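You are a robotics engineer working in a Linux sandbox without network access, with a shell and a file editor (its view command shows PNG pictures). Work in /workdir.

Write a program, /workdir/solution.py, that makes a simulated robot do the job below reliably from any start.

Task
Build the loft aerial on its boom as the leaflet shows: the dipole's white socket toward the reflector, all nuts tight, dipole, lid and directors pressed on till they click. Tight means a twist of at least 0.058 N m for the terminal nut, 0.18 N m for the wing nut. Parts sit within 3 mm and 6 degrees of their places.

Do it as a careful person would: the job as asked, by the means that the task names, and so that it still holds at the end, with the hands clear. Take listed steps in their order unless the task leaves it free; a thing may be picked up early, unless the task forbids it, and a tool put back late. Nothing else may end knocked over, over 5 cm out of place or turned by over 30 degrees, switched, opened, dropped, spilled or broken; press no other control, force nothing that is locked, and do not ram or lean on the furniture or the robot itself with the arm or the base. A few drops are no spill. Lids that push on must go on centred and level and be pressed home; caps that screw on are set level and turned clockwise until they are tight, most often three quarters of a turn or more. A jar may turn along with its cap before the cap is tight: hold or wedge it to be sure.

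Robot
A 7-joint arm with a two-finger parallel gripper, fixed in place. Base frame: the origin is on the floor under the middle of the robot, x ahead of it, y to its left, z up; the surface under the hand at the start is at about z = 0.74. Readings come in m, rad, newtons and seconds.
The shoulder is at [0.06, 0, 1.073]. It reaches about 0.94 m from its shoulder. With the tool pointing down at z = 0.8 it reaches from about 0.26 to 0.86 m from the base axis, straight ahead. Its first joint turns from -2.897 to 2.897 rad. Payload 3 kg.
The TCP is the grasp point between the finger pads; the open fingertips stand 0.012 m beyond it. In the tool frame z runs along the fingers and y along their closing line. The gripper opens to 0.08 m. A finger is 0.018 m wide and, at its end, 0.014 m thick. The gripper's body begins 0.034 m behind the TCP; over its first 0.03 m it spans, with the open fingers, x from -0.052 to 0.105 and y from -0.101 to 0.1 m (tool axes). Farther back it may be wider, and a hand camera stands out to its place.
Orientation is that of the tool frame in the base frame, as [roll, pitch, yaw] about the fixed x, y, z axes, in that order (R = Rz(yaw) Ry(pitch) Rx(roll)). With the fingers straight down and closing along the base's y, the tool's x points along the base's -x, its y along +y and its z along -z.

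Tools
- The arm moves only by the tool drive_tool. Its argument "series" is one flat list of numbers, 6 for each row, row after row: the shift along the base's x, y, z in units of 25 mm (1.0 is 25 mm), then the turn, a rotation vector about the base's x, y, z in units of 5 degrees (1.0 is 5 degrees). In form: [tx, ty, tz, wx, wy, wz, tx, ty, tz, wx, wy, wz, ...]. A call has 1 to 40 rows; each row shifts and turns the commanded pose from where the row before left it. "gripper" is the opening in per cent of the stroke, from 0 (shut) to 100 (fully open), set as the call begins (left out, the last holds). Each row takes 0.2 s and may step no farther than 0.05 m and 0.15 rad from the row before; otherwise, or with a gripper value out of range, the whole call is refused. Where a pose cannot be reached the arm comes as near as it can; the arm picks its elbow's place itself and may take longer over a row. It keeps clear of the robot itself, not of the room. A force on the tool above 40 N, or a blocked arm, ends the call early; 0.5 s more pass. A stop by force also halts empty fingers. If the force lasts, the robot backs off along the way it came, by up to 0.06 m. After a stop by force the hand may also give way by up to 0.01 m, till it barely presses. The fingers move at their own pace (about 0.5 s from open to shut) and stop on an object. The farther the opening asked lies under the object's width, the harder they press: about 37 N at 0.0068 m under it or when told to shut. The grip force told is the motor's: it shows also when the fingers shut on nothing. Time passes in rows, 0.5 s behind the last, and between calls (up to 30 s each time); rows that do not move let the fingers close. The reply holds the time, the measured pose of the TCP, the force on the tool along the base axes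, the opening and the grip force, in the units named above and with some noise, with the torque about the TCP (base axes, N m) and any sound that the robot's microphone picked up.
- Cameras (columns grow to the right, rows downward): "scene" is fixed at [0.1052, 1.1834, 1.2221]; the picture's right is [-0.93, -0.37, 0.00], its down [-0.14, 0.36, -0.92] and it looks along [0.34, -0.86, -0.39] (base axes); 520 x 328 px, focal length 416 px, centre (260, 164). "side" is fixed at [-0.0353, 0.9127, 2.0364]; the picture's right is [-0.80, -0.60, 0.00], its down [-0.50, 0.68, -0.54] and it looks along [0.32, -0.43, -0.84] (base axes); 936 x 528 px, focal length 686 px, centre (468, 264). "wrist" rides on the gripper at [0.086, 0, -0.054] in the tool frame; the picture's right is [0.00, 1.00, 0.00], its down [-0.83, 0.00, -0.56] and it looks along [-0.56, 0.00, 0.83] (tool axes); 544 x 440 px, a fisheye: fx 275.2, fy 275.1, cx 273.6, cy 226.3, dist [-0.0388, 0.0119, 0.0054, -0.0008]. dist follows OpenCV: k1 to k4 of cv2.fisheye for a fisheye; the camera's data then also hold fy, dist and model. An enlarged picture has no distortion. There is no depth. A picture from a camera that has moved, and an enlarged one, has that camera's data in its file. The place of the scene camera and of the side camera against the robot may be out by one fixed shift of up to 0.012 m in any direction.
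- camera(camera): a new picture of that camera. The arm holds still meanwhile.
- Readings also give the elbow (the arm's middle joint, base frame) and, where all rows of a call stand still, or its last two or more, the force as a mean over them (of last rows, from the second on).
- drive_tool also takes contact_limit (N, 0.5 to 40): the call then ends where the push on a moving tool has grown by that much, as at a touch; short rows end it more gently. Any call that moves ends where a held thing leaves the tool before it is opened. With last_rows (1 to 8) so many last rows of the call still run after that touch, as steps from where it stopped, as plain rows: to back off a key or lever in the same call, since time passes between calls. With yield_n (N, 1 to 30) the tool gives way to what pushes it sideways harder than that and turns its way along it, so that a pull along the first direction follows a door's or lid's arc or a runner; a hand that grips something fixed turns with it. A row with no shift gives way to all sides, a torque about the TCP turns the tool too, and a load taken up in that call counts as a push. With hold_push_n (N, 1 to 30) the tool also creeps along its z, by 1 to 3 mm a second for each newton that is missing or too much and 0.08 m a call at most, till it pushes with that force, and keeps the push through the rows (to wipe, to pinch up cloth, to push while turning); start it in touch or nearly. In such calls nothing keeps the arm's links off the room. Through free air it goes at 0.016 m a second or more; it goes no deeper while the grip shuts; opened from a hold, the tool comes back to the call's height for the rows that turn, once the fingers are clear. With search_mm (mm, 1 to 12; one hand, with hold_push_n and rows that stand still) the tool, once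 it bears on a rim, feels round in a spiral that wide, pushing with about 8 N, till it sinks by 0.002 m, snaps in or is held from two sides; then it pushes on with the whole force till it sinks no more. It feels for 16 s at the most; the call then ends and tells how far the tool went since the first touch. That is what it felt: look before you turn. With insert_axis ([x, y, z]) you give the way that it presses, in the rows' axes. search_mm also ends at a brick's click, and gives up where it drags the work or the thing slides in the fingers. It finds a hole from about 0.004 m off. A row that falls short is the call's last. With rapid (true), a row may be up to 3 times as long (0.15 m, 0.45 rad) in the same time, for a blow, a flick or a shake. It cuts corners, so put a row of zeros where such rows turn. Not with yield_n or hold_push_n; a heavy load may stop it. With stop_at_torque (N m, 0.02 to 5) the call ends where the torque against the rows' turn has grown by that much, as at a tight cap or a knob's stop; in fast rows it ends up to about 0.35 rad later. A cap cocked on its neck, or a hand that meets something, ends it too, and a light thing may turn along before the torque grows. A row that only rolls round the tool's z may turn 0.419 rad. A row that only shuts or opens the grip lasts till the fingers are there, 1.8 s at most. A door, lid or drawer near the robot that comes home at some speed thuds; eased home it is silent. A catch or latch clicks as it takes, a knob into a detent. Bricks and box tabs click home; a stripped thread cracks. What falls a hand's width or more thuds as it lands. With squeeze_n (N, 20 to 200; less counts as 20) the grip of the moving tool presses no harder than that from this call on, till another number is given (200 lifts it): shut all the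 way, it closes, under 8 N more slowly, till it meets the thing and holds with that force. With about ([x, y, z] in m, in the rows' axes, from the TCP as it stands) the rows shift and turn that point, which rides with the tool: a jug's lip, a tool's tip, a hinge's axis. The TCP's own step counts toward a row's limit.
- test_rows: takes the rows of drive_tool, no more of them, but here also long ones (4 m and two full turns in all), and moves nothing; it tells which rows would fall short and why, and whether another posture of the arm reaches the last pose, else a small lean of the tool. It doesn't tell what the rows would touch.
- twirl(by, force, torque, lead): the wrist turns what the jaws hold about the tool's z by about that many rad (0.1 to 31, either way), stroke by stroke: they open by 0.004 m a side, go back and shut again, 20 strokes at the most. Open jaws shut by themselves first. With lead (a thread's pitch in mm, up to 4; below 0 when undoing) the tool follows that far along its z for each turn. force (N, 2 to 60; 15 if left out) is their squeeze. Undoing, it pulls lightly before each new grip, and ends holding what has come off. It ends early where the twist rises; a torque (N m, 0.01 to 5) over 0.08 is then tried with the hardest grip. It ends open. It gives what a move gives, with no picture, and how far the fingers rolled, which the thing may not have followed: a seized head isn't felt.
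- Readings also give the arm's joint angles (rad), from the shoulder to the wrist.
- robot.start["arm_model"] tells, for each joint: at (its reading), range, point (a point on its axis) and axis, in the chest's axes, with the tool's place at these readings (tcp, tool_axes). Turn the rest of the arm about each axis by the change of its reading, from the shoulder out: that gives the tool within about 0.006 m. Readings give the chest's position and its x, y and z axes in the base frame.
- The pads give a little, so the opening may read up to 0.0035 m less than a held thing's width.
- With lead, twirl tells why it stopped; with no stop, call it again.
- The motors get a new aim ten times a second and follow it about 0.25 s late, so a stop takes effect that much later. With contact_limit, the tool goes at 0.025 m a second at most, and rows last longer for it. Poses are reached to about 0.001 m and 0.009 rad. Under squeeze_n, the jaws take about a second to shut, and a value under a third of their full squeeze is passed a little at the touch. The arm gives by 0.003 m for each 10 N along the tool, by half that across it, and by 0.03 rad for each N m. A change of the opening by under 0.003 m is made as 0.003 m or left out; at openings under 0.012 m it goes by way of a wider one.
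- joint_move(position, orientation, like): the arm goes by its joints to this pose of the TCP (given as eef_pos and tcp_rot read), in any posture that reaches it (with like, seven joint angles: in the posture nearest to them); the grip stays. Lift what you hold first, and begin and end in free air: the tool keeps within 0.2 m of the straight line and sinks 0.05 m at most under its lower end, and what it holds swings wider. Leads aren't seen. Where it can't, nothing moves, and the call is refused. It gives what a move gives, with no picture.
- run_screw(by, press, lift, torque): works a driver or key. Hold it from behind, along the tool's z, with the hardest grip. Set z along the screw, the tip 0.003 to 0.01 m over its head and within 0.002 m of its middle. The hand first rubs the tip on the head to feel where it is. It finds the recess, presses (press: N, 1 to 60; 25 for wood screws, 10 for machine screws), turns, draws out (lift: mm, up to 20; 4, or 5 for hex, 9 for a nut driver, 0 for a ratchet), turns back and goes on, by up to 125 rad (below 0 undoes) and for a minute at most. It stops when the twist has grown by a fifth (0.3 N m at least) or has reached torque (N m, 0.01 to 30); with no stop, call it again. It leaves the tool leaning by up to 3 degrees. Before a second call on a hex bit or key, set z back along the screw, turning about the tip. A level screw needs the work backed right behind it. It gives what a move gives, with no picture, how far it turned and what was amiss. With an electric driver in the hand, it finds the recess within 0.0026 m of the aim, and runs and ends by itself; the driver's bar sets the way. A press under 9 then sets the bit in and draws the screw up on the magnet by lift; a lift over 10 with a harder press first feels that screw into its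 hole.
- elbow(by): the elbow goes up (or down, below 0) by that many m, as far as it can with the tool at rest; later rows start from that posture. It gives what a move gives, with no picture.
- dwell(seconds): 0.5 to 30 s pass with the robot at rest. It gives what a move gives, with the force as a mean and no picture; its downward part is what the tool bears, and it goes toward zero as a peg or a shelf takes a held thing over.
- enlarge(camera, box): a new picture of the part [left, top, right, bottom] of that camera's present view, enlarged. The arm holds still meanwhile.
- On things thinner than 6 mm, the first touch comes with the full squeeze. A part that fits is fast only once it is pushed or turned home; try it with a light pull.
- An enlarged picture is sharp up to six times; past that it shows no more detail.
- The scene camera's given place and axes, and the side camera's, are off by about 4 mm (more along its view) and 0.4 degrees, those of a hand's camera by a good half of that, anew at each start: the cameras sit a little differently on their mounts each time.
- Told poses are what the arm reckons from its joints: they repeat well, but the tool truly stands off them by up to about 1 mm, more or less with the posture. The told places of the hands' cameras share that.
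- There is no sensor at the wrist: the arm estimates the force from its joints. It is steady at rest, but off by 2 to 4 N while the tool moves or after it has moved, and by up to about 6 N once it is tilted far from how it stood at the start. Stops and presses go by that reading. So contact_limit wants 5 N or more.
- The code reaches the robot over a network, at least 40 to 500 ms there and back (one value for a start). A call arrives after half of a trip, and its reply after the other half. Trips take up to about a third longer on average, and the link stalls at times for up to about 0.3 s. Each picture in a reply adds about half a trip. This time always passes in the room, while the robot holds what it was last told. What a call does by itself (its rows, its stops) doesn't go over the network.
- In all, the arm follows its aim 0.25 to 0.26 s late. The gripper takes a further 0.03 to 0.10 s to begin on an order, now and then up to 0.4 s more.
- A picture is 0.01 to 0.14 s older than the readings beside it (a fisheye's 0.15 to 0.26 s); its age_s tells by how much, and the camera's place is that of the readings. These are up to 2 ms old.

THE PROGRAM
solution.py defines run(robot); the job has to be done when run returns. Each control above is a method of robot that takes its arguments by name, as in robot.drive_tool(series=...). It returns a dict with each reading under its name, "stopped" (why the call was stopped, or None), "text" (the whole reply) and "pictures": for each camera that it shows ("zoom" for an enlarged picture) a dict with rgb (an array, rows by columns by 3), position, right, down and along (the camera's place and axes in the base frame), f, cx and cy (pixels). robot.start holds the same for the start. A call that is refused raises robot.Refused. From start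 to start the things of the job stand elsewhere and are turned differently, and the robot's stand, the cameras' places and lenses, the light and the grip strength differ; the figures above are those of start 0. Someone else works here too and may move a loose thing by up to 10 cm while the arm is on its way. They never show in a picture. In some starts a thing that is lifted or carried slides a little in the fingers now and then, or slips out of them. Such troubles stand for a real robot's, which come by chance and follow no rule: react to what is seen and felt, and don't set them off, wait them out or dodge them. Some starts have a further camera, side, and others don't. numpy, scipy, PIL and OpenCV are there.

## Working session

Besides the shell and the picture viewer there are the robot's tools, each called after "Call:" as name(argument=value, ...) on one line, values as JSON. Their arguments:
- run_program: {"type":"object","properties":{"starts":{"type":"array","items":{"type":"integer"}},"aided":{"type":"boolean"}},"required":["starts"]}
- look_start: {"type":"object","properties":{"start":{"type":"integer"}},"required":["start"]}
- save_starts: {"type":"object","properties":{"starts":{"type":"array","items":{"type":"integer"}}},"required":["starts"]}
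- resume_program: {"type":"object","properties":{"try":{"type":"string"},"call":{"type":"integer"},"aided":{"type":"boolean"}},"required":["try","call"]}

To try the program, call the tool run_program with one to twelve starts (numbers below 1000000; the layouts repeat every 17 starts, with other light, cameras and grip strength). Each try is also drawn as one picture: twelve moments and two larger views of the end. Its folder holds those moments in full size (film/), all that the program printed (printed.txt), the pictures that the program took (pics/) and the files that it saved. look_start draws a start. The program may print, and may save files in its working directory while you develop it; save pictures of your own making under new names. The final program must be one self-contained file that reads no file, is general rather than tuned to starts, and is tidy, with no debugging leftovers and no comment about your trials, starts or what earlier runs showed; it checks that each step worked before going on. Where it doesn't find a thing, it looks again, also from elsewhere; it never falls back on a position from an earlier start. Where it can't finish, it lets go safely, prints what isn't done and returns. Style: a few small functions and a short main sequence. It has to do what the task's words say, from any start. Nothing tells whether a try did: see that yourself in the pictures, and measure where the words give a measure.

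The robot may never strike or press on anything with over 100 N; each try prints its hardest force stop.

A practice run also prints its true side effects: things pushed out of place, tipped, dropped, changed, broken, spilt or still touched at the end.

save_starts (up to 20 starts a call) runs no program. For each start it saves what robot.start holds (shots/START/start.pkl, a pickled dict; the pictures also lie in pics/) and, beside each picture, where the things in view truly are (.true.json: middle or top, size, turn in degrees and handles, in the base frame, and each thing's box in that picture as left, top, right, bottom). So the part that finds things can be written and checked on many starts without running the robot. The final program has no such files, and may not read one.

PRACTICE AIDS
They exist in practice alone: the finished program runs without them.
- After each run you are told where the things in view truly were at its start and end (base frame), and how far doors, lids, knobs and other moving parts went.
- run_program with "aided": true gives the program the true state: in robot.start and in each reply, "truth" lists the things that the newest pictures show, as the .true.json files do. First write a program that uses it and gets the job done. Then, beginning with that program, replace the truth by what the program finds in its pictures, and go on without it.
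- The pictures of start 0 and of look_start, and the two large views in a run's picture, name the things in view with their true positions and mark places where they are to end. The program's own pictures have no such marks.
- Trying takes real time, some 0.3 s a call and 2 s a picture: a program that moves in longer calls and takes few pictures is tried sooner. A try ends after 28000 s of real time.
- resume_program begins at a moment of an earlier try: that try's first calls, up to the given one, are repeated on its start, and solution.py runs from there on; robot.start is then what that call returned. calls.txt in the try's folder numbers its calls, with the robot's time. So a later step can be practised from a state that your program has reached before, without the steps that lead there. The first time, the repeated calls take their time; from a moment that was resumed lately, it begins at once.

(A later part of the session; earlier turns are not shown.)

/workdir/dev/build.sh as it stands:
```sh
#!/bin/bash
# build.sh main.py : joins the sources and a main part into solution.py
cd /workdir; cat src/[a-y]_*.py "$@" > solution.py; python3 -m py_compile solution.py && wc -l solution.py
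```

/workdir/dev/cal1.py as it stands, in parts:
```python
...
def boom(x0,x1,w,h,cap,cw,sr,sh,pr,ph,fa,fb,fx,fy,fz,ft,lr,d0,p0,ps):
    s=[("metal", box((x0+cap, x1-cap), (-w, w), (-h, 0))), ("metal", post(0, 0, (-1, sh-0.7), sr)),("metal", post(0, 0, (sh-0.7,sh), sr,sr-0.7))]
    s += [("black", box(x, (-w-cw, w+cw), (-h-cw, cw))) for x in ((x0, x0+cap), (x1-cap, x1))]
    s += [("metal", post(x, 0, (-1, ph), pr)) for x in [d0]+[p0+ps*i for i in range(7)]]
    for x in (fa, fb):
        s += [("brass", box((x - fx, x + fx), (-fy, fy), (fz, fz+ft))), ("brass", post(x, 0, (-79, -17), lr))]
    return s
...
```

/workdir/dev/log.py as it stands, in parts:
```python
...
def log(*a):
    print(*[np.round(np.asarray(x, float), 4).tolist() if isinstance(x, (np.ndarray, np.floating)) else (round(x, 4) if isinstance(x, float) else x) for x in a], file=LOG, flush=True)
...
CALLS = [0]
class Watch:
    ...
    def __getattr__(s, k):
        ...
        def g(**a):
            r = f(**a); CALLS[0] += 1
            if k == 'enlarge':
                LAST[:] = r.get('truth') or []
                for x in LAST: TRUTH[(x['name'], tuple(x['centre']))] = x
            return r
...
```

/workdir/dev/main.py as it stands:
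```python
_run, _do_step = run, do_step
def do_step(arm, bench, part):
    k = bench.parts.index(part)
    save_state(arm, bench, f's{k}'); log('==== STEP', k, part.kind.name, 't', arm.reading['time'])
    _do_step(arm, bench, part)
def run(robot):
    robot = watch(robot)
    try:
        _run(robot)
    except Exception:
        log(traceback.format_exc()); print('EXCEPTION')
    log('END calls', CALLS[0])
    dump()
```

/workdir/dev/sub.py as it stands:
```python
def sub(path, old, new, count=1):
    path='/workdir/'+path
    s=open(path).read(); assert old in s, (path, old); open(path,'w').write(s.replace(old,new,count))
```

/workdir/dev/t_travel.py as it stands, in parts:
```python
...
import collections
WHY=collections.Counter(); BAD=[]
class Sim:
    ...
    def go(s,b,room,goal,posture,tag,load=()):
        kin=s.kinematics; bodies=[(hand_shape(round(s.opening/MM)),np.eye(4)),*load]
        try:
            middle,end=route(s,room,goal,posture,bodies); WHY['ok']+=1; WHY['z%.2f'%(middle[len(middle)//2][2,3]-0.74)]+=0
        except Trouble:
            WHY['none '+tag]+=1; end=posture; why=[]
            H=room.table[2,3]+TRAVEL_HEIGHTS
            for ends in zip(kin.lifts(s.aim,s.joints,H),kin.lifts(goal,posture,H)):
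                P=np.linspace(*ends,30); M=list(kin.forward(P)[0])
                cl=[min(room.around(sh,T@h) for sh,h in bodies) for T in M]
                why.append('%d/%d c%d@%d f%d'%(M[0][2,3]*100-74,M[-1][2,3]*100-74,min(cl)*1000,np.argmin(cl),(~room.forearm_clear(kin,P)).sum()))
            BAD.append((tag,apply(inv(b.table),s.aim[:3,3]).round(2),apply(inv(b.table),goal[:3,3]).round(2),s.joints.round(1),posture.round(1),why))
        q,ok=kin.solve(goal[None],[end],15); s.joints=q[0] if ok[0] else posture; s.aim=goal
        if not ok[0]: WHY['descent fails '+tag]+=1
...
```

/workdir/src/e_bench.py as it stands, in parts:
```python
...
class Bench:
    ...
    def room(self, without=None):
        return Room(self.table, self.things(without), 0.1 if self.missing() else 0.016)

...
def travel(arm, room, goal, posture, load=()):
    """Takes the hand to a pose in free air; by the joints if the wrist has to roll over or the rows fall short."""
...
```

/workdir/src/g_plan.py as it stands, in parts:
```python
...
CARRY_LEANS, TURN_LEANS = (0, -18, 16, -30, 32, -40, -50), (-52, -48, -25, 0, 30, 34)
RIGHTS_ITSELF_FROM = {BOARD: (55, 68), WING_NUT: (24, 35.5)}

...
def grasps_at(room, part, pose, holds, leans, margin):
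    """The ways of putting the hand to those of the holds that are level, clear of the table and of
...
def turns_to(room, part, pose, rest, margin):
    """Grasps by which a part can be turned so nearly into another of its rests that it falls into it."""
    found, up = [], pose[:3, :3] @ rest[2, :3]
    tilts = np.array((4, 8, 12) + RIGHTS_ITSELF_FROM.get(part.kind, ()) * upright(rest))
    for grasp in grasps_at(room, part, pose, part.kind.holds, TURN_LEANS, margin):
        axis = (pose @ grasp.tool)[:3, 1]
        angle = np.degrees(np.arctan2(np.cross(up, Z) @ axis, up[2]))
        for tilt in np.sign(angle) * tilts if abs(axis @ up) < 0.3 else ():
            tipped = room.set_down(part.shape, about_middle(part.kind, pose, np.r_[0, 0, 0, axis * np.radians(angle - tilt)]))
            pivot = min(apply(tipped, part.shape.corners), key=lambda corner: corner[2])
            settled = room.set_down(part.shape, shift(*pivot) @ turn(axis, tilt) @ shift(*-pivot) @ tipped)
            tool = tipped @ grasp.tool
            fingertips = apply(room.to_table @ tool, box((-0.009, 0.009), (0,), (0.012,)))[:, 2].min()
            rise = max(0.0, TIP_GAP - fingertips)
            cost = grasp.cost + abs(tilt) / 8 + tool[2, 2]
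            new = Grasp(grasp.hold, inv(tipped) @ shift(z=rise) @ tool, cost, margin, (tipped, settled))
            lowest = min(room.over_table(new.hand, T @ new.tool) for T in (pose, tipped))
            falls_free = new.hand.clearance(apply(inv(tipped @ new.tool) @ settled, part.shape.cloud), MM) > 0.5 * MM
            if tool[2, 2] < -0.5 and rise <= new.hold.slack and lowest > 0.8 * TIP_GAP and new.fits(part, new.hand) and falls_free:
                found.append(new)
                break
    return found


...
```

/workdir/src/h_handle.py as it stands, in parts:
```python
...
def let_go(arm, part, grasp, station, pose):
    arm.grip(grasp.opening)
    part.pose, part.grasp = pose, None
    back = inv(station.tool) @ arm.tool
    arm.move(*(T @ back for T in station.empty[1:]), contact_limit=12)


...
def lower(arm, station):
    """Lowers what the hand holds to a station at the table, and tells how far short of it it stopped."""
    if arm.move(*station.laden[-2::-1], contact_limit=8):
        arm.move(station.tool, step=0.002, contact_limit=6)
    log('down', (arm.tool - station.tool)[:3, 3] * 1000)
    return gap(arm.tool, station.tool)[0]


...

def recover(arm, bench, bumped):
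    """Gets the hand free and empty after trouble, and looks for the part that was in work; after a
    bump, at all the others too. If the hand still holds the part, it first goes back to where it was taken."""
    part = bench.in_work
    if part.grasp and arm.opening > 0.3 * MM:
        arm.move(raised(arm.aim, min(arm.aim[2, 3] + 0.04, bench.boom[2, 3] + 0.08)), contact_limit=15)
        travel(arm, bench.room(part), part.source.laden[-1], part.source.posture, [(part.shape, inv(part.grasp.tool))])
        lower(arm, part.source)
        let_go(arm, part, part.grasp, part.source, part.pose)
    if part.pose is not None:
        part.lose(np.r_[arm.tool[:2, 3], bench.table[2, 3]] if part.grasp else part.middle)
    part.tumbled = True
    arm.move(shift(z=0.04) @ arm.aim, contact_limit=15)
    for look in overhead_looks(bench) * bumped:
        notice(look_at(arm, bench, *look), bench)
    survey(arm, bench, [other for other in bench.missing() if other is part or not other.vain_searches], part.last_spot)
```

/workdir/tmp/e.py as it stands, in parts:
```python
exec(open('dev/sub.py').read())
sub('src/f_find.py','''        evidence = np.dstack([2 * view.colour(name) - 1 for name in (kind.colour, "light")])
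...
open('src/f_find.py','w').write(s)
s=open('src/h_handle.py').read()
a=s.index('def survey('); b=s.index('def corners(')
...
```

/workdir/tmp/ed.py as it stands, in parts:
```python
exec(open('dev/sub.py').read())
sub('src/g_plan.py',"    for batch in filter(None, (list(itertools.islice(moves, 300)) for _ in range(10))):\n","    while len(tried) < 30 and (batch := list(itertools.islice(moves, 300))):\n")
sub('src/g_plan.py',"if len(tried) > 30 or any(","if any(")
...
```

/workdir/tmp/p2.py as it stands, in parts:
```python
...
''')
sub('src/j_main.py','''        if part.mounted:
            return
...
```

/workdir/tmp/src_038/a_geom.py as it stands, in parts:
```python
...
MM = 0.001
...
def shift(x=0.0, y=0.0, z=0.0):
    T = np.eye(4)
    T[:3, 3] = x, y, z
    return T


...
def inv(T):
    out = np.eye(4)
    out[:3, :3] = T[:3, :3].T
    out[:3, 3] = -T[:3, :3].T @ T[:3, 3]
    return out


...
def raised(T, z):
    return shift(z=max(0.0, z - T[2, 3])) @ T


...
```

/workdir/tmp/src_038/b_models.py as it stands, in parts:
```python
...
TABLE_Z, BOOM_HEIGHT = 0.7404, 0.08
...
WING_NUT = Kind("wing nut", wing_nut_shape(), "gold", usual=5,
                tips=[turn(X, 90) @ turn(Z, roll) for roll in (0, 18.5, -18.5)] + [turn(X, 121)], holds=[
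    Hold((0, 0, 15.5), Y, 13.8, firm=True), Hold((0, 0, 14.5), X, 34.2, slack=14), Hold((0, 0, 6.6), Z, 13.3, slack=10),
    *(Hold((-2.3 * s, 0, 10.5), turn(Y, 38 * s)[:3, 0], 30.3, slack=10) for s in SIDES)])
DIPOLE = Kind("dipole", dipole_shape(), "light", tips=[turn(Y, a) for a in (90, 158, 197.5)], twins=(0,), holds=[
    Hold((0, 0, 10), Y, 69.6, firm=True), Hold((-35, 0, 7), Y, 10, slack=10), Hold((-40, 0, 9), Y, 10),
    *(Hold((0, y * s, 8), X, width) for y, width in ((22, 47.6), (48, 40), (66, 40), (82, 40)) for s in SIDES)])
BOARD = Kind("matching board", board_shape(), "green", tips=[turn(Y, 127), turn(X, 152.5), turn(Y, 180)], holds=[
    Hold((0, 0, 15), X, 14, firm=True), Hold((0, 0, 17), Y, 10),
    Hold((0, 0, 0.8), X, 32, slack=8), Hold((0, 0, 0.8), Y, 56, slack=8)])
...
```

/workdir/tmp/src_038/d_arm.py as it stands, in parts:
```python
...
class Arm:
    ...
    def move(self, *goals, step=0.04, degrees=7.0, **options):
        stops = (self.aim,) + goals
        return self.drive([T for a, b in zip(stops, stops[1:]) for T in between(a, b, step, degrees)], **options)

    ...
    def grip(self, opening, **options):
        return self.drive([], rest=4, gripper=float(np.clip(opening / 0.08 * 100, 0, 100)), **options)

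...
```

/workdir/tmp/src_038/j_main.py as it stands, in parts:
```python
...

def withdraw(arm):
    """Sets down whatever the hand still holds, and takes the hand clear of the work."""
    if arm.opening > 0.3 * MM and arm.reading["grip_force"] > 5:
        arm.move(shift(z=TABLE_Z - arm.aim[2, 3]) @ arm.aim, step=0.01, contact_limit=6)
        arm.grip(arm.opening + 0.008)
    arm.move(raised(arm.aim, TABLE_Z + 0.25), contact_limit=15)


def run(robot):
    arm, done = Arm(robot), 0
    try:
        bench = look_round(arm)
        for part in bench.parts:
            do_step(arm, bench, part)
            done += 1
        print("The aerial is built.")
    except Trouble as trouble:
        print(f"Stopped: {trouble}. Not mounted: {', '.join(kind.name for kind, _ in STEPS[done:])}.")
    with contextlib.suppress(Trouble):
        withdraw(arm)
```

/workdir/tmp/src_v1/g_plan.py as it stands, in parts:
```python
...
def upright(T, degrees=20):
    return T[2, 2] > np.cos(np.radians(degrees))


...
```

```bash
cd /workdir && python3 - <<'E'
exec(open('dev/sub.py').read())
sub('src/g_plan.py','''    tilts = np.array((4, 8, 12) + RIGHTS_ITSELF_FROM.get(part.kind, ()) * upright(rest))
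    for grasp in grasps_at(room, part, pose, part.kind.holds, TURN_LEANS, margin):''','''    tilts = np.array(LANDING_TILTS.get((part.kind, upright(rest)), (4, 8, 12)))
    for grasp in grasps_at(room, part, pose, part.kind.holds, TURN_LEANS + (-12,) * (part.kind is DIPOLE), margin):''')
sub('src/g_plan.py','RIGHTS_ITSELF_FROM = {BOARD: (55, 68), WING_NUT: (24, 35.5)}','''# From how far off (degrees) a part falls into its upright rest or into another one, where that is unusual.
LANDING_TILTS = {(BOARD, True): (4, 8, 12, 55, 68), (WING_NUT, True): (4, 8, 12, 24, 35.5), (DIPOLE, False): (1, 3)}''')
sub('src/h_handle.py','''def recover(arm, bench, bumped):
    """Gets the hand free and empty after trouble, and looks for the part that was in work; after a
    bump, at all the others too. If the hand still holds the part, it first goes back to where it was taken."""
    part = bench.in_work
    if part.grasp and arm.opening > 0.3 * MM:
        arm.move(raised(arm.aim, min(arm.aim[2, 3] + 0.04, bench.boom[2, 3] + 0.08)), contact_limit=15)
        travel(arm, bench.room(part), part.source.laden[-1], part.source.posture, [(part.shape, inv(part.grasp.tool))])
        lower(arm, part.source)
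        let_go(arm, part, part.grasp, part.source, part.pose)
    if part.pose is not None:''','''def withdraw(arm):
    """Sets down whatever the hand still holds, right where it is, and takes the hand clear of the work."""
    if arm.opening > 0.3 * MM and arm.reading["grip_force"] > 5:
        arm.move(shift(z=TABLE_Z - arm.aim[2, 3]) @ arm.aim, step=0.01, contact_limit=6)
        arm.grip(arm.opening + 0.008)
    arm.move(raised(arm.aim, TABLE_Z + 0.25), contact_limit=15)


def put_back(arm, bench, part):
    """Returns the held part to where it was taken or, if there is no way there, sets it down on the spot."""
    for _ in range(3):
        with contextlib.suppress(Trouble):
            arm.move(raised(arm.aim, min(arm.aim[2, 3] + 0.04, bench.boom[2, 3] + 0.08)), contact_limit=15)
            travel(arm, bench.room(part), part.source.laden[-1], part.source.posture, [(part.shape, inv(part.grasp.tool))])
            lower(arm, part.source)
            return let_go(arm, part, part.grasp, part.source, part.pose)
    return withdraw(arm)


def recover(arm, bench, bumped):
    """Gets the hand free and empty after trouble, and looks for the part that was in work; after a
    bump, at all the others too."""
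    part = bench.in_work
    if part.grasp and arm.opening > 0.3 * MM:
        put_back(arm, bench, part)
    if part.pose is not None:''')
s=open('src/j_main.py').read()
a=s.index('def withdraw('); b=s.index('def run(')
open('src/j_main.py','w').write(s[:a]+s[b:])
E
sed -i 's/middle,end=route(s,room,goal,posture,bodies);/middle,P=route(s,room,goal,posture,bodies); end=P[-1]; Q5.append(posture[4]);/; s/^WHY=collections.Counter(); BAD=\[\]/WHY=collections.Counter(); BAD=[]; Q5=[]/' dev/t_travel.py; tail -12 dev/t_travel.py; export OMP_NUM_THREADS=1; (for n in 0 1 2 3 4 5; do python3 dev/t_rest.py $n "[2]" v; done > tmp/a.txt 2>&1 &  python3 dev/t_plan.py "range(17)" > tmp/b.txt 2>&1; wait); cut -c1-220 tmp/a.txt; cut -c1-200 tmp/b.txt
```

```text
    for p in rng.choice(b.parts,4,replace=False):
        for _ in range(50):
            a=rng.uniform(0,2*np.pi); d=rng.uniform(0.03,0.1); T=about_middle(p.kind,p.pose,np.r_[d*np.cos(a),d*np.sin(a),0,0,0,rng.normal(0,0.3)])
            q=apply(inv(b.table)@T,p.shape.corners)
            if b.room(p).around(p.shape,T)>0.008 and q[:,1].min()>-0.21 and q[:,1].max()<0.3 and np.linalg.norm(T[:2,3])<max(0.9,np.linalg.norm(p.pose[:2,3])): p.pose=T; break
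if __name__=='__main__':
    t=time.time()
    for n in eval(sys.argv[1]):
        k=len(BAD); sim2(n)
        for x in BAD[k:][:int(sys.argv[2]) if len(sys.argv)>2 else 0]: print(n,*x[:5],'\n     ',' | '.join(x[5]))
    print(collections.Counter(a[1] for a in LOGGED if a[0]=='   narrow'))
    print({k:v for k,v in WHY.items() if v},round(time.time()-t))
dipole 90 1 True 1 [-0.2  -0.03] R=0.74 dip2(0>0 h2)->90 dip2(30>-56 h2)->0
dipole 158 2 True 1 [0.5  0.13] R=0.49 dip2(-12>55 h2)->90 dip2(30>-56 h2)->0
dipole 162 3 True 5 [-0.1  -0.03] R=0.66 dip2(-40>-40 rough side16 tw15)->162 dip2(-12>26 h0)->158 dip2(-12>55 h2)->90 dip2(30>-56 h2)->0
dipole 90 1 True 0 [ 0.14 -0.12] R=0.46 dip2(30>-56 h2 tight)->0
dipole 158 2 True 1 [-0.09 -0.14] R=0.59 dip2(-25>42 h2 side60)->90 dip2(30>-56 h2)->0
dipole 162 3 True 5 [-0.11 -0.03] R=0.68 dip2(-40>-40 rough side59 tw5)->162 dip2(0>-39 h0)->158 dip2(-12>55 h2)->90 dip2(30>-56 h2)->0
dipole 90 1 True 1 [-0.09 -0.15] R=0.59 dip2(-40>-40 h2)->90 dip2(30>-56 h2)->0
dipole 158 2 True 2 [ 0.08 -0.1 ] R=0.51 dip2(0>0 h0)->158 dip2(-12>55 h2)->90 dip2(30>-56 h2)->0
dipole 162 3 True 8 [0.19 0.05] R=0.60 dip2(-18>-18 rough side60 tw41)->162 dip2(-12>26 h0)->158 dip2(-12>55 h2)->90 dip2(30>-56 h2)->0
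dipole 90 1 True 0 [-0.18 -0.08] R=0.62 dip2(30>-56 h2)->0
dipole 158 2 True 2 [-0.15 -0.03] R=0.64 dip2(-12>55 h2)->90 dip2(30>-56 h2)->0
dipole 162 3 True 1 [0.12 0.05] R=0.56 dip2(0>-38 h0 tight)->158 dip2(-12>55 h2)->90 dip2(30>-56 h2)->0
dipole 90 1 True 1 [-0.1  -0.09] R=0.67 dip2(-18>-18 h2)->90 dip2(30>-56 h2)->0
dipole 158 2 True 4 [-0.09 -0.06] R=0.68 dip2(-18>-18 rough side100 tw5)->158 dip2(-12>55 h2)->90 dip2(30>-56 h2)->0
dipole 162 3 True 4 [0.04 0.11] R=0.73 dip2(0>0 rough side30 tw64)->162 dip2(0>-38 h0)->158 dip2(-12>55 h2)->90 dip2(30>-56 h2)->0
dipole 90 1 True 1 [-0.01 -0.15] R=0.52 dip2(-18>-18 h2)->90 dip2(30>-56 h2)->0
dipole 158 2 True 1 [ 0.1  -0.15] R=0.46 dip2(-25>42 h2)->90 dip2(30>-56 h2)->0
dipole 162 3 True 2 [ 0.09 -0.17] R=0.45 dip2(-12>27 h0)->158 dip2(-12>55 h2)->90 dip2(30>-56 h2)->0
0 True 16 11 
1 True 13 8 
2 True 16 11 
3 True 20 10 
4 True 16 9 
5 True 15 12 
6 True 16 10 
7 True 19 27 
8 True 19 11 
9 True 15 10 
10 True 13 10 
11 True 18 11 
12 True 15 9 
13 True 17 12 
14 True 16 8 
15 True 16 10 
16 True 18 11 
```

```bash
cd /workdir && export OMP_NUM_THREADS=1; echo "    print(np.sort(np.abs(Q5))[-15:].round(2), len(Q5))" >> dev/t_travel.py; (python3 dev/t_plan.py "range(17)" v > tmp/a.txt 2>&1 & python3 dev/t_travel.py "range(17,34)" > tmp/b.txt 2>&1; wait); grep -oE "^[0-9]+ True|[a-z]+[0-9]+\([^)]*rough[^)]*\)" tmp/a.txt | tr '\n' ' '; echo; cat tmp/b.txt | cut -c1-300
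```

```text
0 True ter5(-18>-18 rough tw20) yel10(0>0 rough tw5) 1 True lid6(0>0 rough tw44) 2 True blu13(-40>-40 rough tight tw36) 3 True 4 True ter5(-30>-30 rough side12 tight tw21) 5 True mat3(-18>-18 rough tw20) 6 True 7 True lid6(-30>-30 rough side12 tw33) blu13(-18>-18 rough side99 tight tw20) 8 True 9 True 10 True win1(-18>-18 rough tw46) ter5(-18>-18 rough tw13) 11 True ter5(-18>-18 rough tw26) 12 True win1(-40>-40 rough side16 tw51) 13 True 14 True 15 True lid6(-50>-50 rough side29 tw45) 16 True mat3(-30>-30 rough tight tw23) 
Counter({0.009: 24, 0.002: 6})
{'ok': 1553, 'moves': 280, 'early': 86, 'descent fails approach': 4, 'none carry': 1} 337
[1.96 1.97 1.98 2.   2.03 2.04 2.06 2.09 2.13 2.17 2.18 2.19 2.37 2.41 2.69] 1553
```

```bash
cd /workdir && python3 - <<'E'
exec(open('dev/sub.py').read())
sub('dev/log.py',"r = f(**a); CALLS[0] += 1\n","r = f(**a); CALLS[0] += 1\n            if r.get('time', 0) > 4500: raise RuntimeError('practice time is up')\n")
E
dev/build.sh dev/log.py dev/main.py
```

```text
2044 solution.py
```

Call:
run_program(starts=[257,259,260,262,265,266,267,270,271,272,273,258], aided=true)

```text
start 257: the program ran to its end; ended at 2224 s after 970 calls; force stops 0; side effects: none; picture: runs/039_start257/film.png
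truly, at the start (base frame, m): matching board middle [0.417, 0.592, 0.747], turned -106.0 degrees; reflector screen middle [-0.066, 0.815, 0.785], turned 142.0 degrees; long director middle [0.293, 0.369, 0.75], turned -114.0 degrees; long director middle [0.632, 0.354, 0.75], turned 51.0 degrees; medium director middle [0.477, 0.302, 0.75], turned -40.0 degrees; medium director middle [0.633, 0.241, 0.754], turned 48.0 degrees; short director middle [0.534, 0.179, 0.75], turned -124.0 degrees; short director middle [0.645, 0.289, 0.754], turned 45.0 degrees; short director middle [0.781, 0.498, 0.75], turned 86.0 degrees; folded dipole middle [0.149, 0.757, 0.758], turned 138.0 degrees; terminal nut middle [0.403, 0.477, 0.747], turned -133.0 degrees; terminal nut middle [0.455, 0.45, 0.747], turned 93.0 degrees; junction lid middle [0.284, 0.696, 0.755], turned 132.0 degrees; wing nut middle [0.153, 0.411, 0.747], turned 161.0 degrees
truly, at the end (base frame, m): matching board middle [0.236, 0.569, 0.843], turned -45.0 degrees; reflector screen middle [0.17, 0.635, 0.825], turned -46.0 degrees; long director middle [0.314, 0.492, 0.823], turned 135.0 degrees; long director middle [0.279, 0.527, 0.823], turned 136.0 degrees; medium director middle [0.35, 0.456, 0.823], turned -45.0 degrees; medium director middle [0.385, 0.421, 0.823], turned -45.0 degrees; short director middle [0.456, 0.35, 0.823], turned 135.0 degrees; short director middle [0.491, 0.315, 0.823], turned -45.0 degrees; short director middle [0.421, 0.386, 0.823], turned 135.0 degrees; folded dipole middle [0.232, 0.574, 0.826], turned -45.0 degrees; terminal nut middle [0.223, 0.556, 0.847], turned -134.0 degrees; terminal nut middle [0.25, 0.583, 0.847], turned 50.0 degrees; junction lid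 middle [0.237, 0.569, 0.847], turned -46.0 degrees; wing nut middle [0.18, 0.626, 0.832], turned 120.0 degrees; aerial leaflet middle [0.539, 0.72, 0.873], turned -34.0 degrees
Starting again: the grip on the blue director missed.
Starting again: the grip on the blue director missed.
Starting again: the grip on the blue director missed.
Starting again: a move fell short (out of reach).
Starting again: a move fell short (out of reach).
Starting again: the red director is not where it was.
The aerial is built.

start 259: the program ran to its end; ended at 2322 s after 1055 calls; force stops 0; side effects: none; picture: runs/039_start259/film.png
truly, at the start (base frame, m): matching board middle [0.407, 0.51, 0.747], turned -69.0 degrees; reflector screen middle [-0.04, 0.802, 0.785], turned 144.0 degrees; long director middle [0.596, 0.267, 0.754], turned 69.0 degrees; long director middle [0.471, 0.132, 0.75], turned -135.0 degrees; medium director middle [0.315, 0.267, 0.75], turned 37.0 degrees; medium director middle [0.567, 0.174, 0.75], turned 50.0 degrees; short director middle [0.43, 0.328, 0.754], turned 77.0 degrees; short director middle [0.677, 0.495, 0.75], turned -153.0 degrees; short director middle [0.351, 0.544, 0.75], turned 132.0 degrees; folded dipole middle [0.267, 0.691, 0.758], turned -125.0 degrees; terminal nut middle [0.202, 0.382, 0.747], turned -176.0 degrees; terminal nut middle [0.25, 0.527, 0.747], turned 94.0 degrees; junction lid middle [0.282, 0.411, 0.755], turned -154.0 degrees; wing nut middle [0.021, 0.587, 0.747], turned -161.0 degrees
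truly, at the end (base frame, m): matching board middle [0.202, 0.605, 0.843], turned -45.0 degrees; reflector screen middle [0.134, 0.672, 0.825], turned -45.0 degrees; long director middle [0.244, 0.562, 0.823], turned 135.0 degrees; long director middle [0.279, 0.527, 0.823], turned 135.0 degrees; medium director middle [0.314, 0.492, 0.823], turned -45.0 degrees; medium director middle [0.35, 0.456, 0.823], turned -46.0 degrees; short director middle [0.385, 0.421, 0.823], turned 134.0 degrees; short director middle [0.421, 0.386, 0.823], turned 135.0 degrees; short director middle [0.456, 0.35, 0.823], turned 135.0 degrees; folded dipole middle [0.196, 0.61, 0.826], turned -45.0 degrees; terminal nut middle [0.215, 0.618, 0.847], turned -60.0 degrees; terminal nut middle [0.188, 0.591, 0.847], turned 163.0 degrees; junction lid middle [0.201, 0.605, 0.847], turned -45.0 degrees; wing nut middle [0.145, 0.661, 0.832], turned 70.0 degrees
Starting again: a move fell short (stopped in row 3: the held thing left the tool).
Starting again: a move fell short (stopped in row 17: the held thing left the tool).
Starting again: a move fell short (stopped in row 17: the held thing left the tool).
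Starting again: the red director is not where it was.
The aerial is built.

start 260: the program ran to its end; ended at 2397 s after 1147 calls; force stops 0; side effects: none; picture: runs/039_start260/film.png
truly, at the start (base frame, m): matching board middle [0.33, 0.56, 0.747], turned -15.0 degrees; reflector screen middle [-0.025, 0.671, 0.785], turned 47.0 degrees; long director middle [0.571, 0.116, 0.75], turned 55.0 degrees; long director middle [0.746, 0.324, 0.75], turned 178.0 degrees; medium director middle [0.485, 0.066, 0.754], turned 51.0 degrees; medium director middle [0.621, 0.247, 0.754], turned 29.0 degrees; short director middle [0.468, 0.24, 0.75], turned -44.0 degrees; short director middle [0.622, 0.413, 0.75], turned -26.0 degrees; short director middle [0.367, 0.304, 0.75], turned -74.0 degrees; folded dipole middle [0.173, 0.778, 0.758], turned -61.0 degrees; terminal nut middle [0.258, 0.338, 0.747], turned 103.0 degrees; terminal nut middle [0.372, 0.464, 0.747], turned -131.0 degrees; junction lid middle [0.315, 0.424, 0.755], turned -125.0 degrees; wing nut middle [0.108, 0.539, 0.747], turned 69.0 degrees
truly, at the end (base frame, m): matching board middle [0.235, 0.569, 0.843], turned -45.0 degrees; reflector screen middle [0.171, 0.636, 0.825], turned -45.0 degrees; long director middle [0.571, 0.116, 0.75], turned 55.0 degrees; long director middle [0.746, 0.324, 0.75], turned 178.0 degrees; medium director middle [0.485, 0.066, 0.754], turned 51.0 degrees; medium director middle [0.621, 0.247, 0.754], turned 29.0 degrees; short director middle [0.468, 0.24, 0.75], turned -44.0 degrees; short director middle [0.622, 0.413, 0.75], turned -26.0 degrees; short director middle [0.367, 0.304, 0.75], turned -74.0 degrees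; folded dipole middle [0.232, 0.574, 0.826], turned -45.0 degrees; terminal nut middle [-0.017, 0.689, 0.749], turned 95.0 degrees; terminal nut middle [0.223, 0.556, 0.847], turned 148.0 degrees; junction lid middle [-0.017, 0.775, 0.755], turned -105.0 degrees; wing nut middle [0.18, 0.626, 0.832], turned 95.0 degrees; capacitor carton middle [-0.193, 0.885, 0.755], turned -42.0 degrees; fuse carton middle [-0.248, 0.834, 0.751], turned -42.0 degrees
Starting again: the dipole did not click.
Starting again: the terminal nut is not where it was.
Stopped: the terminal nut could not be mounted. Not mounted: terminal nut, lid, red director, red director, yellow director, yellow director, blue director, blue director, blue director.

start 262: the program ran to its end; ended at 2270 s after 1063 calls; force stops 6, the hardest at 40 N; side effects: none; picture: runs/039_start262/film.png
truly, at the start (base frame, m): matching board middle [0.442, 0.209, 0.747], turned -156.0 degrees; reflector screen middle [0.271, 0.706, 0.785], turned -21.0 degrees; long director middle [0.556, 0.014, 0.75], turned -140.0 degrees; long director middle [0.664, 0.223, 0.75], turned -131.0 degrees; medium director middle [0.593, -0.105, 0.75], turned 41.0 degrees; medium director middle [0.755, 0.003, 0.75], turned 33.0 degrees; short director middle [0.71, -0.054, 0.75], turned -144.0 degrees; short director middle [0.813, 0.034, 0.75], turned 46.0 degrees; short director middle [0.541, 0.174, 0.75], turned -39.0 degrees; folded dipole middle [0.268, 0.481, 0.758], turned 130.0 degrees; terminal nut middle [0.821, 0.157, 0.747], turned 109.0 degrees; terminal nut middle [0.581, 0.316, 0.747], turned -81.0 degrees; junction lid middle [0.463, 0.325, 0.755], turned -85.0 degrees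; wing nut middle [0.449, 0.041, 0.747], turned 159.0 degrees; aerial leaflet middle [0.711, 0.422, 0.873], turned -45.0 degrees
truly, at the end (base frame, m): matching board middle [0.378, 0.357, 0.843], turned 135.0 degrees; reflector screen middle [0.312, 0.423, 0.825], turned -45.0 degrees; long director middle [0.421, 0.315, 0.823], turned -45.0 degrees; long director middle [0.456, 0.279, 0.823], turned -45.0 degrees; medium director middle [0.527, 0.209, 0.823], turned 135.0 degrees; medium director middle [0.491, 0.244, 0.824], turned 135.0 degrees; short director middle [0.598, 0.138, 0.823], turned -45.0 degrees; short director middle [0.633, 0.103, 0.823], turned 135.0 degrees; short director middle [0.562, 0.173, 0.823], turned -45.0 degrees; folded dipole middle [0.373, 0.362, 0.826], turned -45.0 degrees; terminal nut middle [0.392, 0.371, 0.847], turned 135.0 degrees; terminal nut middle [0.365, 0.344, 0.847], turned -85.0 degrees; junction lid middle [0.378, 0.357, 0.847], turned 135.0 degrees; wing nut middle [0.322, 0.414, 0.832], turned 72.0 degrees; aerial leaflet middle [0.711, 0.422, 0.873], turned -45.0 degrees
truly, parts that move: spares box inner wall turns from 90 (shut) to 0 (open) degrees: 0 at the start, 0 to 0 on the way, 0 at the end
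Starting again: a move fell short (stopped in row 6: the force on the tool passed its limit at 40 N (the readings are from after the stop)).
Starting again: the fingers were stopped short of the dipole.
Starting again: the matching board has shifted in the fingers.
The aerial is built.

start 265: the program ran to its end; ended at 3943 s after 1978 calls; force stops 0; side effects: ae director6 on the floor; picture: runs/039_start265/film.png
truly, at the start (base frame, m): matching board middle [0.398, 0.57, 0.747], turned -17.0 degrees; reflector screen middle [-0.06, 0.82, 0.785], turned 115.0 degrees; long director middle [0.505, 0.169, 0.754], turned 25.0 degrees; long director middle [0.753, 0.383, 0.75], turned 149.0 degrees; medium director middle [0.452, 0.026, 0.75], turned -123.0 degrees; medium director middle [0.499, 0.282, 0.754], turned 46.0 degrees; short director middle [0.45, 0.464, 0.75], turned -40.0 degrees; short director middle [0.592, 0.265, 0.754], turned 43.0 degrees; short director middle [0.278, 0.253, 0.75], turned 102.0 degrees; folded dipole middle [0.052, 0.691, 0.758], turned 122.0 degrees; terminal nut middle [0.332, 0.145, 0.747], turned 129.0 degrees; terminal nut middle [0.291, 0.39, 0.747], turned 115.0 degrees; junction lid middle [0.266, 0.604, 0.755], turned 129.0 degrees; wing nut middle [0.248, 0.438, 0.747], turned 111.0 degrees
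truly, at the end (base frame, m): matching board middle [0.166, 0.569, 0.843], turned 135.0 degrees; reflector screen middle [0.099, 0.636, 0.825], turned -45.0 degrees; long director middle [0.208, 0.527, 0.823], turned -45.0 degrees; long director middle [0.244, 0.492, 0.823], turned -45.0 degrees; medium director middle [0.314, 0.421, 0.823], turned 135.0 degrees; medium director middle [0.279, 0.456, 0.823], turned 135.0 degrees; short director middle [0.59, 0.293, 0.754], turned 119.0 degrees; short director middle [0.35, 0.386, 0.823], turned -45.0 degrees; short director middle [0.262, -0.047, 0.014], turned -163.0 degrees; folded dipole middle [0.161, 0.574, 0.826], turned -45.0 degrees; terminal nut middle [0.153, 0.556, 0.847], turned -3.0 degrees; terminal nut middle [0.179, 0.583, 0.847], turned 0.0 degrees; junction lid middle [0.166, 0.569, 0.847], turned 135.0 degrees; wing nut middle [0.109, 0.626, 0.832], turned 87.0 degrees; aerial leaflet middle [0.51, 0.684, 0.873], turned -43.0 degrees
Starting again: the reflector did not come up with the hand.
Starting again: the fingers were stopped short of the wing nut.
Starting again: the fingers were stopped short of the wing nut.
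Starting again: there is no clear way for the hand.
Starting again: the red director is not where it was.
Starting again: the yellow director did not come up with the hand.
Starting again: a move fell short (stopped in row 40: the held thing left the tool).
Starting again: the blue director is not where it was.
Starting again: the hand cannot get at the blue director.
Starting again: the blue director is not where it was.
Starting again: the hand cannot get at the blue director.
Starting again: the blue director is not where it was.
Starting again: the hand cannot get at the blue director.
Starting again: the blue director was not found.
Stopped: the blue director could not be mounted. Not mounted: blue director, blue director.

start 266: the program ran to its end; ended at 2100 s after 894 calls; force stops 0; side effects: none; picture: runs/039_start266/film.png
truly, at the start (base frame, m): matching board middle [0.382, -0.485, 0.747], turned 139.0 degrees; reflector screen middle [0.361, 0.279, 0.785], turned -134.0 degrees; long director middle [0.477, -0.572, 0.754], turned 4.0 degrees; long director middle [0.662, -0.618, 0.75], turned -93.0 degrees; medium director middle [0.302, -0.52, 0.754], turned -5.0 degrees; medium director middle [0.531, -0.506, 0.75], turned 180.0 degrees; short director middle [0.387, -0.625, 0.75], turned -140.0 degrees; short director middle [0.363, -0.303, 0.75], turned -66.0 degrees; short director middle [0.647, -0.4, 0.75], turned 118.0 degrees; folded dipole middle [0.495, -0.089, 0.758], turned 164.0 degrees; terminal nut middle [0.515, -0.259, 0.747], turned 132.0 degrees; terminal nut middle [0.402, -0.409, 0.747], turned -128.0 degrees; junction lid middle [0.604, -0.256, 0.755], turned -10.0 degrees; wing nut middle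 [0.335, 0.013, 0.747], turned -111.0 degrees; aerial leaflet middle [0.77, -0.106, 0.873], turned -96.0 degrees
truly, at the end (base frame, m): matching board middle [0.469, -0.065, 0.843], turned -90.0 degrees; reflector screen middle [0.47, 0.028, 0.825], turned -90.0 degrees; long director middle [0.47, -0.125, 0.823], turned -90.0 degrees; long director middle [0.47, -0.175, 0.823], turned 90.0 degrees; medium director middle [0.47, -0.225, 0.823], turned 90.0 degrees; medium director middle [0.47, -0.275, 0.823], turned -90.0 degrees; short director middle [0.47, -0.325, 0.823], turned -90.0 degrees; short director middle [0.47, -0.375, 0.823], turned -90.0 degrees; short director middle [0.47, -0.425, 0.823], turned -90.0 degrees; folded dipole middle [0.47, -0.058, 0.826], turned -90.0 degrees; terminal nut middle [0.451, -0.065, 0.847], turned 132.0 degrees; junction lid middle [0.47, -0.065, 0.847], turned 90.0 degrees; wing nut middle [0.47, 0.015, 0.832], turned 54.0 degrees
Starting again: the matching board is not where it was.
The aerial is built.

start 267: the program ran to its end; ended at 1858 s after 857 calls; force stops 0; side effects: none; picture: runs/039_start267/film.png
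truly, at the start (base frame, m): matching board middle [0.463, 0.367, 0.747], turned -83.0 degrees; reflector screen middle [0.132, 0.756, 0.785], turned 149.0 degrees; long director middle [0.559, -0.088, 0.75], turned -136.0 degrees; long director middle [0.787, 0.227, 0.75], turned -13.0 degrees; medium director middle [0.593, 0.106, 0.75], turned -135.0 degrees; medium director middle [0.655, 0.117, 0.754], turned 51.0 degrees; short director middle [0.589, 0.322, 0.75], turned -82.0 degrees; short director middle [0.714, 0.137, 0.75], turned -140.0 degrees; short director middle [0.5, 0.08, 0.754], turned 36.0 degrees; folded dipole middle [0.165, 0.598, 0.758], turned -44.0 degrees; terminal nut middle [0.466, 0.039, 0.747], turned 59.0 degrees; terminal nut middle [0.393, 0.204, 0.747], turned -77.0 degrees; junction lid middle [0.182, 0.337, 0.755], turned 21.0 degrees; wing nut middle [0.319, 0.386, 0.747], turned -31.0 degrees
truly, at the end (base frame, m): matching board middle [0.308, 0.427, 0.843], turned -46.0 degrees; reflector screen middle [0.241, 0.494, 0.825], turned -45.0 degrees; long director middle [0.35, 0.386, 0.823], turned -45.0 degrees; long director middle [0.385, 0.35, 0.823], turned 134.0 degrees; medium director middle [0.456, 0.279, 0.823], turned -45.0 degrees; medium director middle [0.421, 0.315, 0.823], turned -45.0 degrees; short director middle [0.562, 0.173, 0.823], turned -45.0 degrees; short director middle [0.527, 0.209, 0.823], turned -45.0 degrees; short director middle [0.491, 0.244, 0.823], turned -45.0 degrees; folded dipole middle [0.303, 0.433, 0.826], turned -46.0 degrees; terminal nut middle [0.294, 0.415, 0.847], turned 43.0 degrees; terminal nut middle [0.321, 0.441, 0.847], turned 38.0 degrees; junction lid middle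 [0.307, 0.428, 0.847], turned 135.0 degrees; wing nut middle [0.251, 0.484, 0.832], turned -95.0 degrees
The aerial is built.

start 270: the program ran to its end; ended at 2170 s after 867 calls; force stops 1, the hardest at 40 N; side effects: none; picture: runs/039_start270/film.png
truly, at the start (base frame, m): matching board middle [0.66, 0.248, 0.747], turned -177.0 degrees; reflector screen middle [0.496, 0.706, 0.785], turned -79.0 degrees; long director middle [0.541, -0.131, 0.754], turned -5.0 degrees; long director middle [0.879, -0.109, 0.75], turned -159.0 degrees; medium director middle [0.408, -0.118, 0.75], turned 11.0 degrees; medium director middle [0.749, -0.192, 0.75], turned -147.0 degrees; short director middle [0.481, -0.087, 0.75], turned 175.0 degrees; short director middle [0.734, -0.024, 0.754], turned -1.0 degrees; short director middle [0.645, 0.06, 0.75], turned 127.0 degrees; folded dipole middle [0.667, 0.491, 0.758], turned 147.0 degrees; terminal nut middle [0.492, 0.035, 0.747], turned 96.0 degrees; terminal nut middle [0.598, -0.109, 0.747], turned 160.0 degrees; junction lid middle [0.527, 0.178, 0.755], turned 22.0 degrees; wing nut middle [0.437, 0.398, 0.747], turned -22.0 degrees
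truly, at the end (base frame, m): matching board middle [0.571, 0.385, 0.843], turned -90.0 degrees; reflector screen middle [0.57, 0.479, 0.825], turned -90.0 degrees; long director middle [0.57, 0.275, 0.823], turned -90.0 degrees; long director middle [0.57, 0.325, 0.823], turned 90.0 degrees; medium director middle [0.57, 0.225, 0.823], turned 90.0 degrees; medium director middle [0.57, 0.175, 0.823], turned 89.0 degrees; short director middle [0.57, 0.125, 0.823], turned -90.0 degrees; short director middle [0.57, 0.075, 0.823], turned -90.0 degrees; short director middle [0.57, 0.025, 0.823], turned 90.0 degrees; folded dipole middle [0.57, 0.392, 0.826], turned -90.0 degrees; terminal nut middle [0.589, 0.385, 0.847], turned -11.0 degrees; terminal nut middle [0.551, 0.385, 0.847], turned -78.0 degrees; junction lid middle [0.57, 0.385, 0.847], turned -90.0 degrees; wing nut middle [0.57, 0.465, 0.832], turned -177.0 degrees
The aerial is built.

start 271: the program ran to its end; ended at 2285 s after 1063 calls; force stops 0; side effects: none; picture: runs/039_start271/film.png
truly, at the start (base frame, m): matching board middle [0.469, 0.365, 0.747], turned 56.0 degrees; reflector screen middle [0.451, 0.73, 0.785], turned 94.0 degrees; long director middle [0.396, -0.098, 0.754], turned -10.0 degrees; long director middle [0.65, -0.082, 0.75], turned -80.0 degrees; medium director middle [0.466, -0.183, 0.75], turned -175.0 degrees; medium director middle [0.489, 0.046, 0.75], turned -174.0 degrees; short director middle [0.354, 0.295, 0.75], turned 109.0 degrees; short director middle [0.57, 0.12, 0.75], turned -7.0 degrees; short director middle [0.285, -0.133, 0.75], turned -96.0 degrees; folded dipole middle [0.469, 0.591, 0.758], turned -85.0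 degrees; terminal nut middle [0.276, 0.037, 0.747], turned -79.0 degrees; terminal nut middle [0.368, 0.16, 0.747], turned 170.0 degrees; junction lid middle [0.476, 0.277, 0.755], turned -74.0 degrees; wing nut middle [0.252, 0.385, 0.747], turned 32.0 degrees
truly, at the end (base frame, m): matching board middle [0.42, 0.384, 0.843], turned 90.0 degrees; reflector screen middle [0.42, 0.478, 0.825], turned -90.0 degrees; long director middle [0.42, 0.325, 0.823], turned -90.0 degrees; long director middle [0.42, 0.275, 0.823], turned 90.0 degrees; medium director middle [0.42, 0.175, 0.823], turned 90.0 degrees; medium director middle [0.42, 0.225, 0.823], turned -89.0 degrees; short director middle [0.42, 0.125, 0.823], turned -90.0 degrees; short director middle [0.42, 0.025, 0.823], turned -90.0 degrees; short director middle [0.42, 0.075, 0.823], turned 90.0 degrees; folded dipole middle [0.42, 0.392, 0.826], turned -90.0 degrees; terminal nut middle [0.401, 0.385, 0.847], turned -37.0 degrees; terminal nut middle [0.439, 0.385, 0.847], turned 23.0 degrees; junction lid middle [0.42, 0.385, 0.847], turned -90.0 degrees; wing nut middle [0.42, 0.465, 0.832], turned -145.0 degrees; aerial leaflet middle [0.734, 0.291, 0.873], turned -93.0 degrees
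Starting again: a move fell short (stopped in row 13: the held thing left the tool).
Starting again: the blue director has shifted in the fingers.
Starting again: the blue director did not come up with the hand.
Starting again: a move fell short (stopped in row 6: the held thing left the tool).
The aerial is built.

start 272: the program ran to its end; ended at 2302 s after 1073 calls; force stops 0; side effects: none; picture: runs/039_start272/film.png
truly, at the start (base frame, m): matching board middle [0.544, 0.032, 0.747], turned -45.0 degrees; reflector screen middle [0.462, 0.713, 0.785], turned -107.0 degrees; long director middle [0.391, -0.052, 0.75], turned -16.0 degrees; long director middle [0.733, 0.018, 0.75], turned -90.0 degrees; medium director middle [0.249, -0.042, 0.75], turned 173.0 degrees; medium director middle [0.459, -0.124, 0.754], turned 1.0 degrees; short director middle [0.302, -0.142, 0.754], turned -3.0 degrees; short director middle [0.607, -0.085, 0.754], turned -7.0 degrees; short director middle [0.317, 0.117, 0.75], turned 36.0 degrees; folded dipole middle [0.399, 0.481, 0.758], turned -28.0 degrees; terminal nut middle [0.5, 0.134, 0.747], turned 5.0 degrees; terminal nut middle [0.459, 0.262, 0.747], turned 123.0 degrees; junction lid middle [0.312, 0.272, 0.755], turned -29.0 degrees; wing nut middle [0.534, 0.407, 0.747], turned -113.0 degrees; aerial leaflet middle [0.687, 0.34, 0.873], turned -95.0 degrees
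truly, at the end (base frame, m): matching board middle [0.42, 0.386, 0.843], turned -90.0 degrees; reflector screen middle [0.42, 0.479, 0.825], turned -90.0 degrees; long director middle [0.42, 0.275, 0.823], turned 90.0 degrees; long director middle [0.42, 0.325, 0.823], turned -90.0 degrees; medium director middle [0.42, 0.175, 0.823], turned -90.0 degrees; medium director middle [0.42, 0.225, 0.823], turned -90.0 degrees; short director middle [0.42, 0.125, 0.823], turned -90.0 degrees; short director middle [0.42, 0.075, 0.823], turned 90.0 degrees; short director middle [0.42, 0.025, 0.823], turned -90.0 degrees; folded dipole middle [0.42, 0.392, 0.826], turned -90.0 degrees; terminal nut middle [0.401, 0.385, 0.847], turned -12.0 degrees; junction lid middle [0.42, 0.385, 0.847], turned -90.0 degrees; wing nut middle [0.42, 0.465, 0.832], turned 37.0 degrees; aerial leaflet middle [0.687, 0.34, 0.873], turned -95.0 degrees
Starting again: the matching board is not where it was.
Starting again: a move fell short (stopped in row 7: the held thing left the tool).
Starting again: a move fell short (stopped in row 14: the held thing left the tool).
Starting again: a move fell short (the held thing left the tool).
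The aerial is built.

start 273: the program ran to its end; ended at 2152 s after 965 calls; force stops 0; side effects: none; picture: runs/039_start273/film.png
truly, at the start (base frame, m): matching board middle [0.354, 0.51, 0.747], turned -43.0 degrees; reflector screen middle [0.107, 0.833, 0.785], turned 136.0 degrees; long director middle [0.54, 0.386, 0.75], turned 156.0 degrees; long director middle [0.695, 0.307, 0.754], turned 51.0 degrees; medium director middle [0.559, 0.245, 0.75], turned -46.0 degrees; medium director middle [0.702, 0.45, 0.75], turned -142.0 degrees; short director middle [0.468, 0.114, 0.754], turned 60.0 degrees; short director middle [0.63, 0.173, 0.75], turned 62.0 degrees; short director middle [0.296, 0.388, 0.75], turned -90.0 degrees; folded dipole middle [0.166, 0.715, 0.758], turned 126.0 degrees; terminal nut middle [0.378, 0.212, 0.747], turned -96.0 degrees; terminal nut middle [0.289, 0.267, 0.747], turned 10.0 degrees; junction lid middle [0.29, 0.61, 0.755], turned -176.0 degrees; wing nut middle [0.101, 0.451, 0.747], turned 52.0 degrees
truly, at the end (base frame, m): matching board middle [0.237, 0.57, 0.843], turned 135.0 degrees; reflector screen middle [0.171, 0.635, 0.825], turned -45.0 degrees; long director middle [0.279, 0.527, 0.823], turned -45.0 degrees; long director middle [0.315, 0.491, 0.823], turned 135.0 degrees; medium director middle [0.35, 0.456, 0.823], turned 135.0 degrees; medium director middle [0.385, 0.421, 0.823], turned -45.0 degrees; short director middle [0.421, 0.385, 0.823], turned -45.0 degrees; short director middle [0.456, 0.35, 0.823], turned 135.0 degrees; short director middle [0.491, 0.315, 0.823], turned 135.0 degrees; folded dipole middle [0.232, 0.574, 0.826], turned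 -45.0 degrees; terminal nut middle [0.223, 0.556, 0.847], turned 89.0 degrees; terminal nut middle [0.25, 0.583, 0.847], turned -175.0 degrees; junction lid middle [0.237, 0.569, 0.847], turned 135.0 degrees; wing nut middle [0.18, 0.626, 0.832], turned -77.0 degrees; aerial leaflet middle [0.524, 0.722, 0.873], turned -45.0 degrees
Starting again: the reflector does not go over its stud.
Starting again: the robot refused a move (it found no way there; nothing moved).
Starting again: the wing nut is not where it was.
Starting again: the yellow director is not where it was.
The aerial is built.

start 258: the program ran to its end; ended at 2768 s after 1331 calls; force stops 0; side effects: none; picture: runs/039_start258/film.png
truly, at the start (base frame, m): matching board middle [0.369, 0.529, 0.747], turned 139.0 degrees; reflector screen middle [0.081, 0.827, 0.785], turned -63.0 degrees; long director middle [0.624, 0.081, 0.75], turned -135.0 degrees; long director middle [0.722, 0.407, 0.75], turned -5.0 degrees; medium director middle [0.454, 0.193, 0.75], turned -41.0 degrees; medium director middle [0.709, 0.246, 0.75], turned -141.0 degrees; short director middle [0.264, 0.304, 0.75], turned -83.0 degrees; short director middle [0.494, 0.408, 0.75], turned -108.0 degrees; short director middle [0.597, -0.012, 0.75], turned -147.0 degrees; folded dipole middle [0.078, 0.606, 0.758], turned -61.0 degrees; terminal nut middle [0.127, 0.458, 0.747], turned -92.0 degrees; terminal nut middle [0.531, 0.053, 0.747], turned 140.0 degrees; junction lid middle [0.214, 0.403, 0.755], turned 146.0 degrees; wing nut middle [0.35, 0.63, 0.747], turned -87.0 degrees
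truly, at the end (base frame, m): matching board middle [0.237, 0.498, 0.843], turned 135.0 degrees; reflector screen middle [0.171, 0.565, 0.825], turned -45.0 degrees; long director middle [0.279, 0.456, 0.823], turned 135.0 degrees; long director middle [0.314, 0.421, 0.823], turned -45.0 degrees; medium director middle [0.35, 0.386, 0.823], turned -45.0 degrees; medium director middle [0.385, 0.35, 0.823], turned -45.0 degrees; short director middle [0.456, 0.279, 0.823], turned 135.0 degrees; short director middle [0.491, 0.244, 0.823], turned -45.0 degrees; short director middle [0.421, 0.315, 0.823], turned 135.0 degrees; folded dipole middle [0.232, 0.504, 0.826], turned -45.0 degrees; terminal nut middle [0.223, 0.485, 0.847], turned -97.0 degrees; terminal nut middle [0.25, 0.512, 0.847], turned 170.0 degrees; junction lid middle [0.237, 0.499, 0.847], turned 135.0 degrees; wing nut middle [0.18, 0.555, 0.832], turned 107.0 degrees; aerial leaflet middle [0.527, 0.653, 0.873], turned -48.0 degrees
Starting again: the wing nut has shifted in the fingers.
Starting again: a move fell short (stopped in row 8: the held thing left the tool).
Starting again: a move fell short (stopped in row 14: the held thing left the tool).
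The aerial is built.
```

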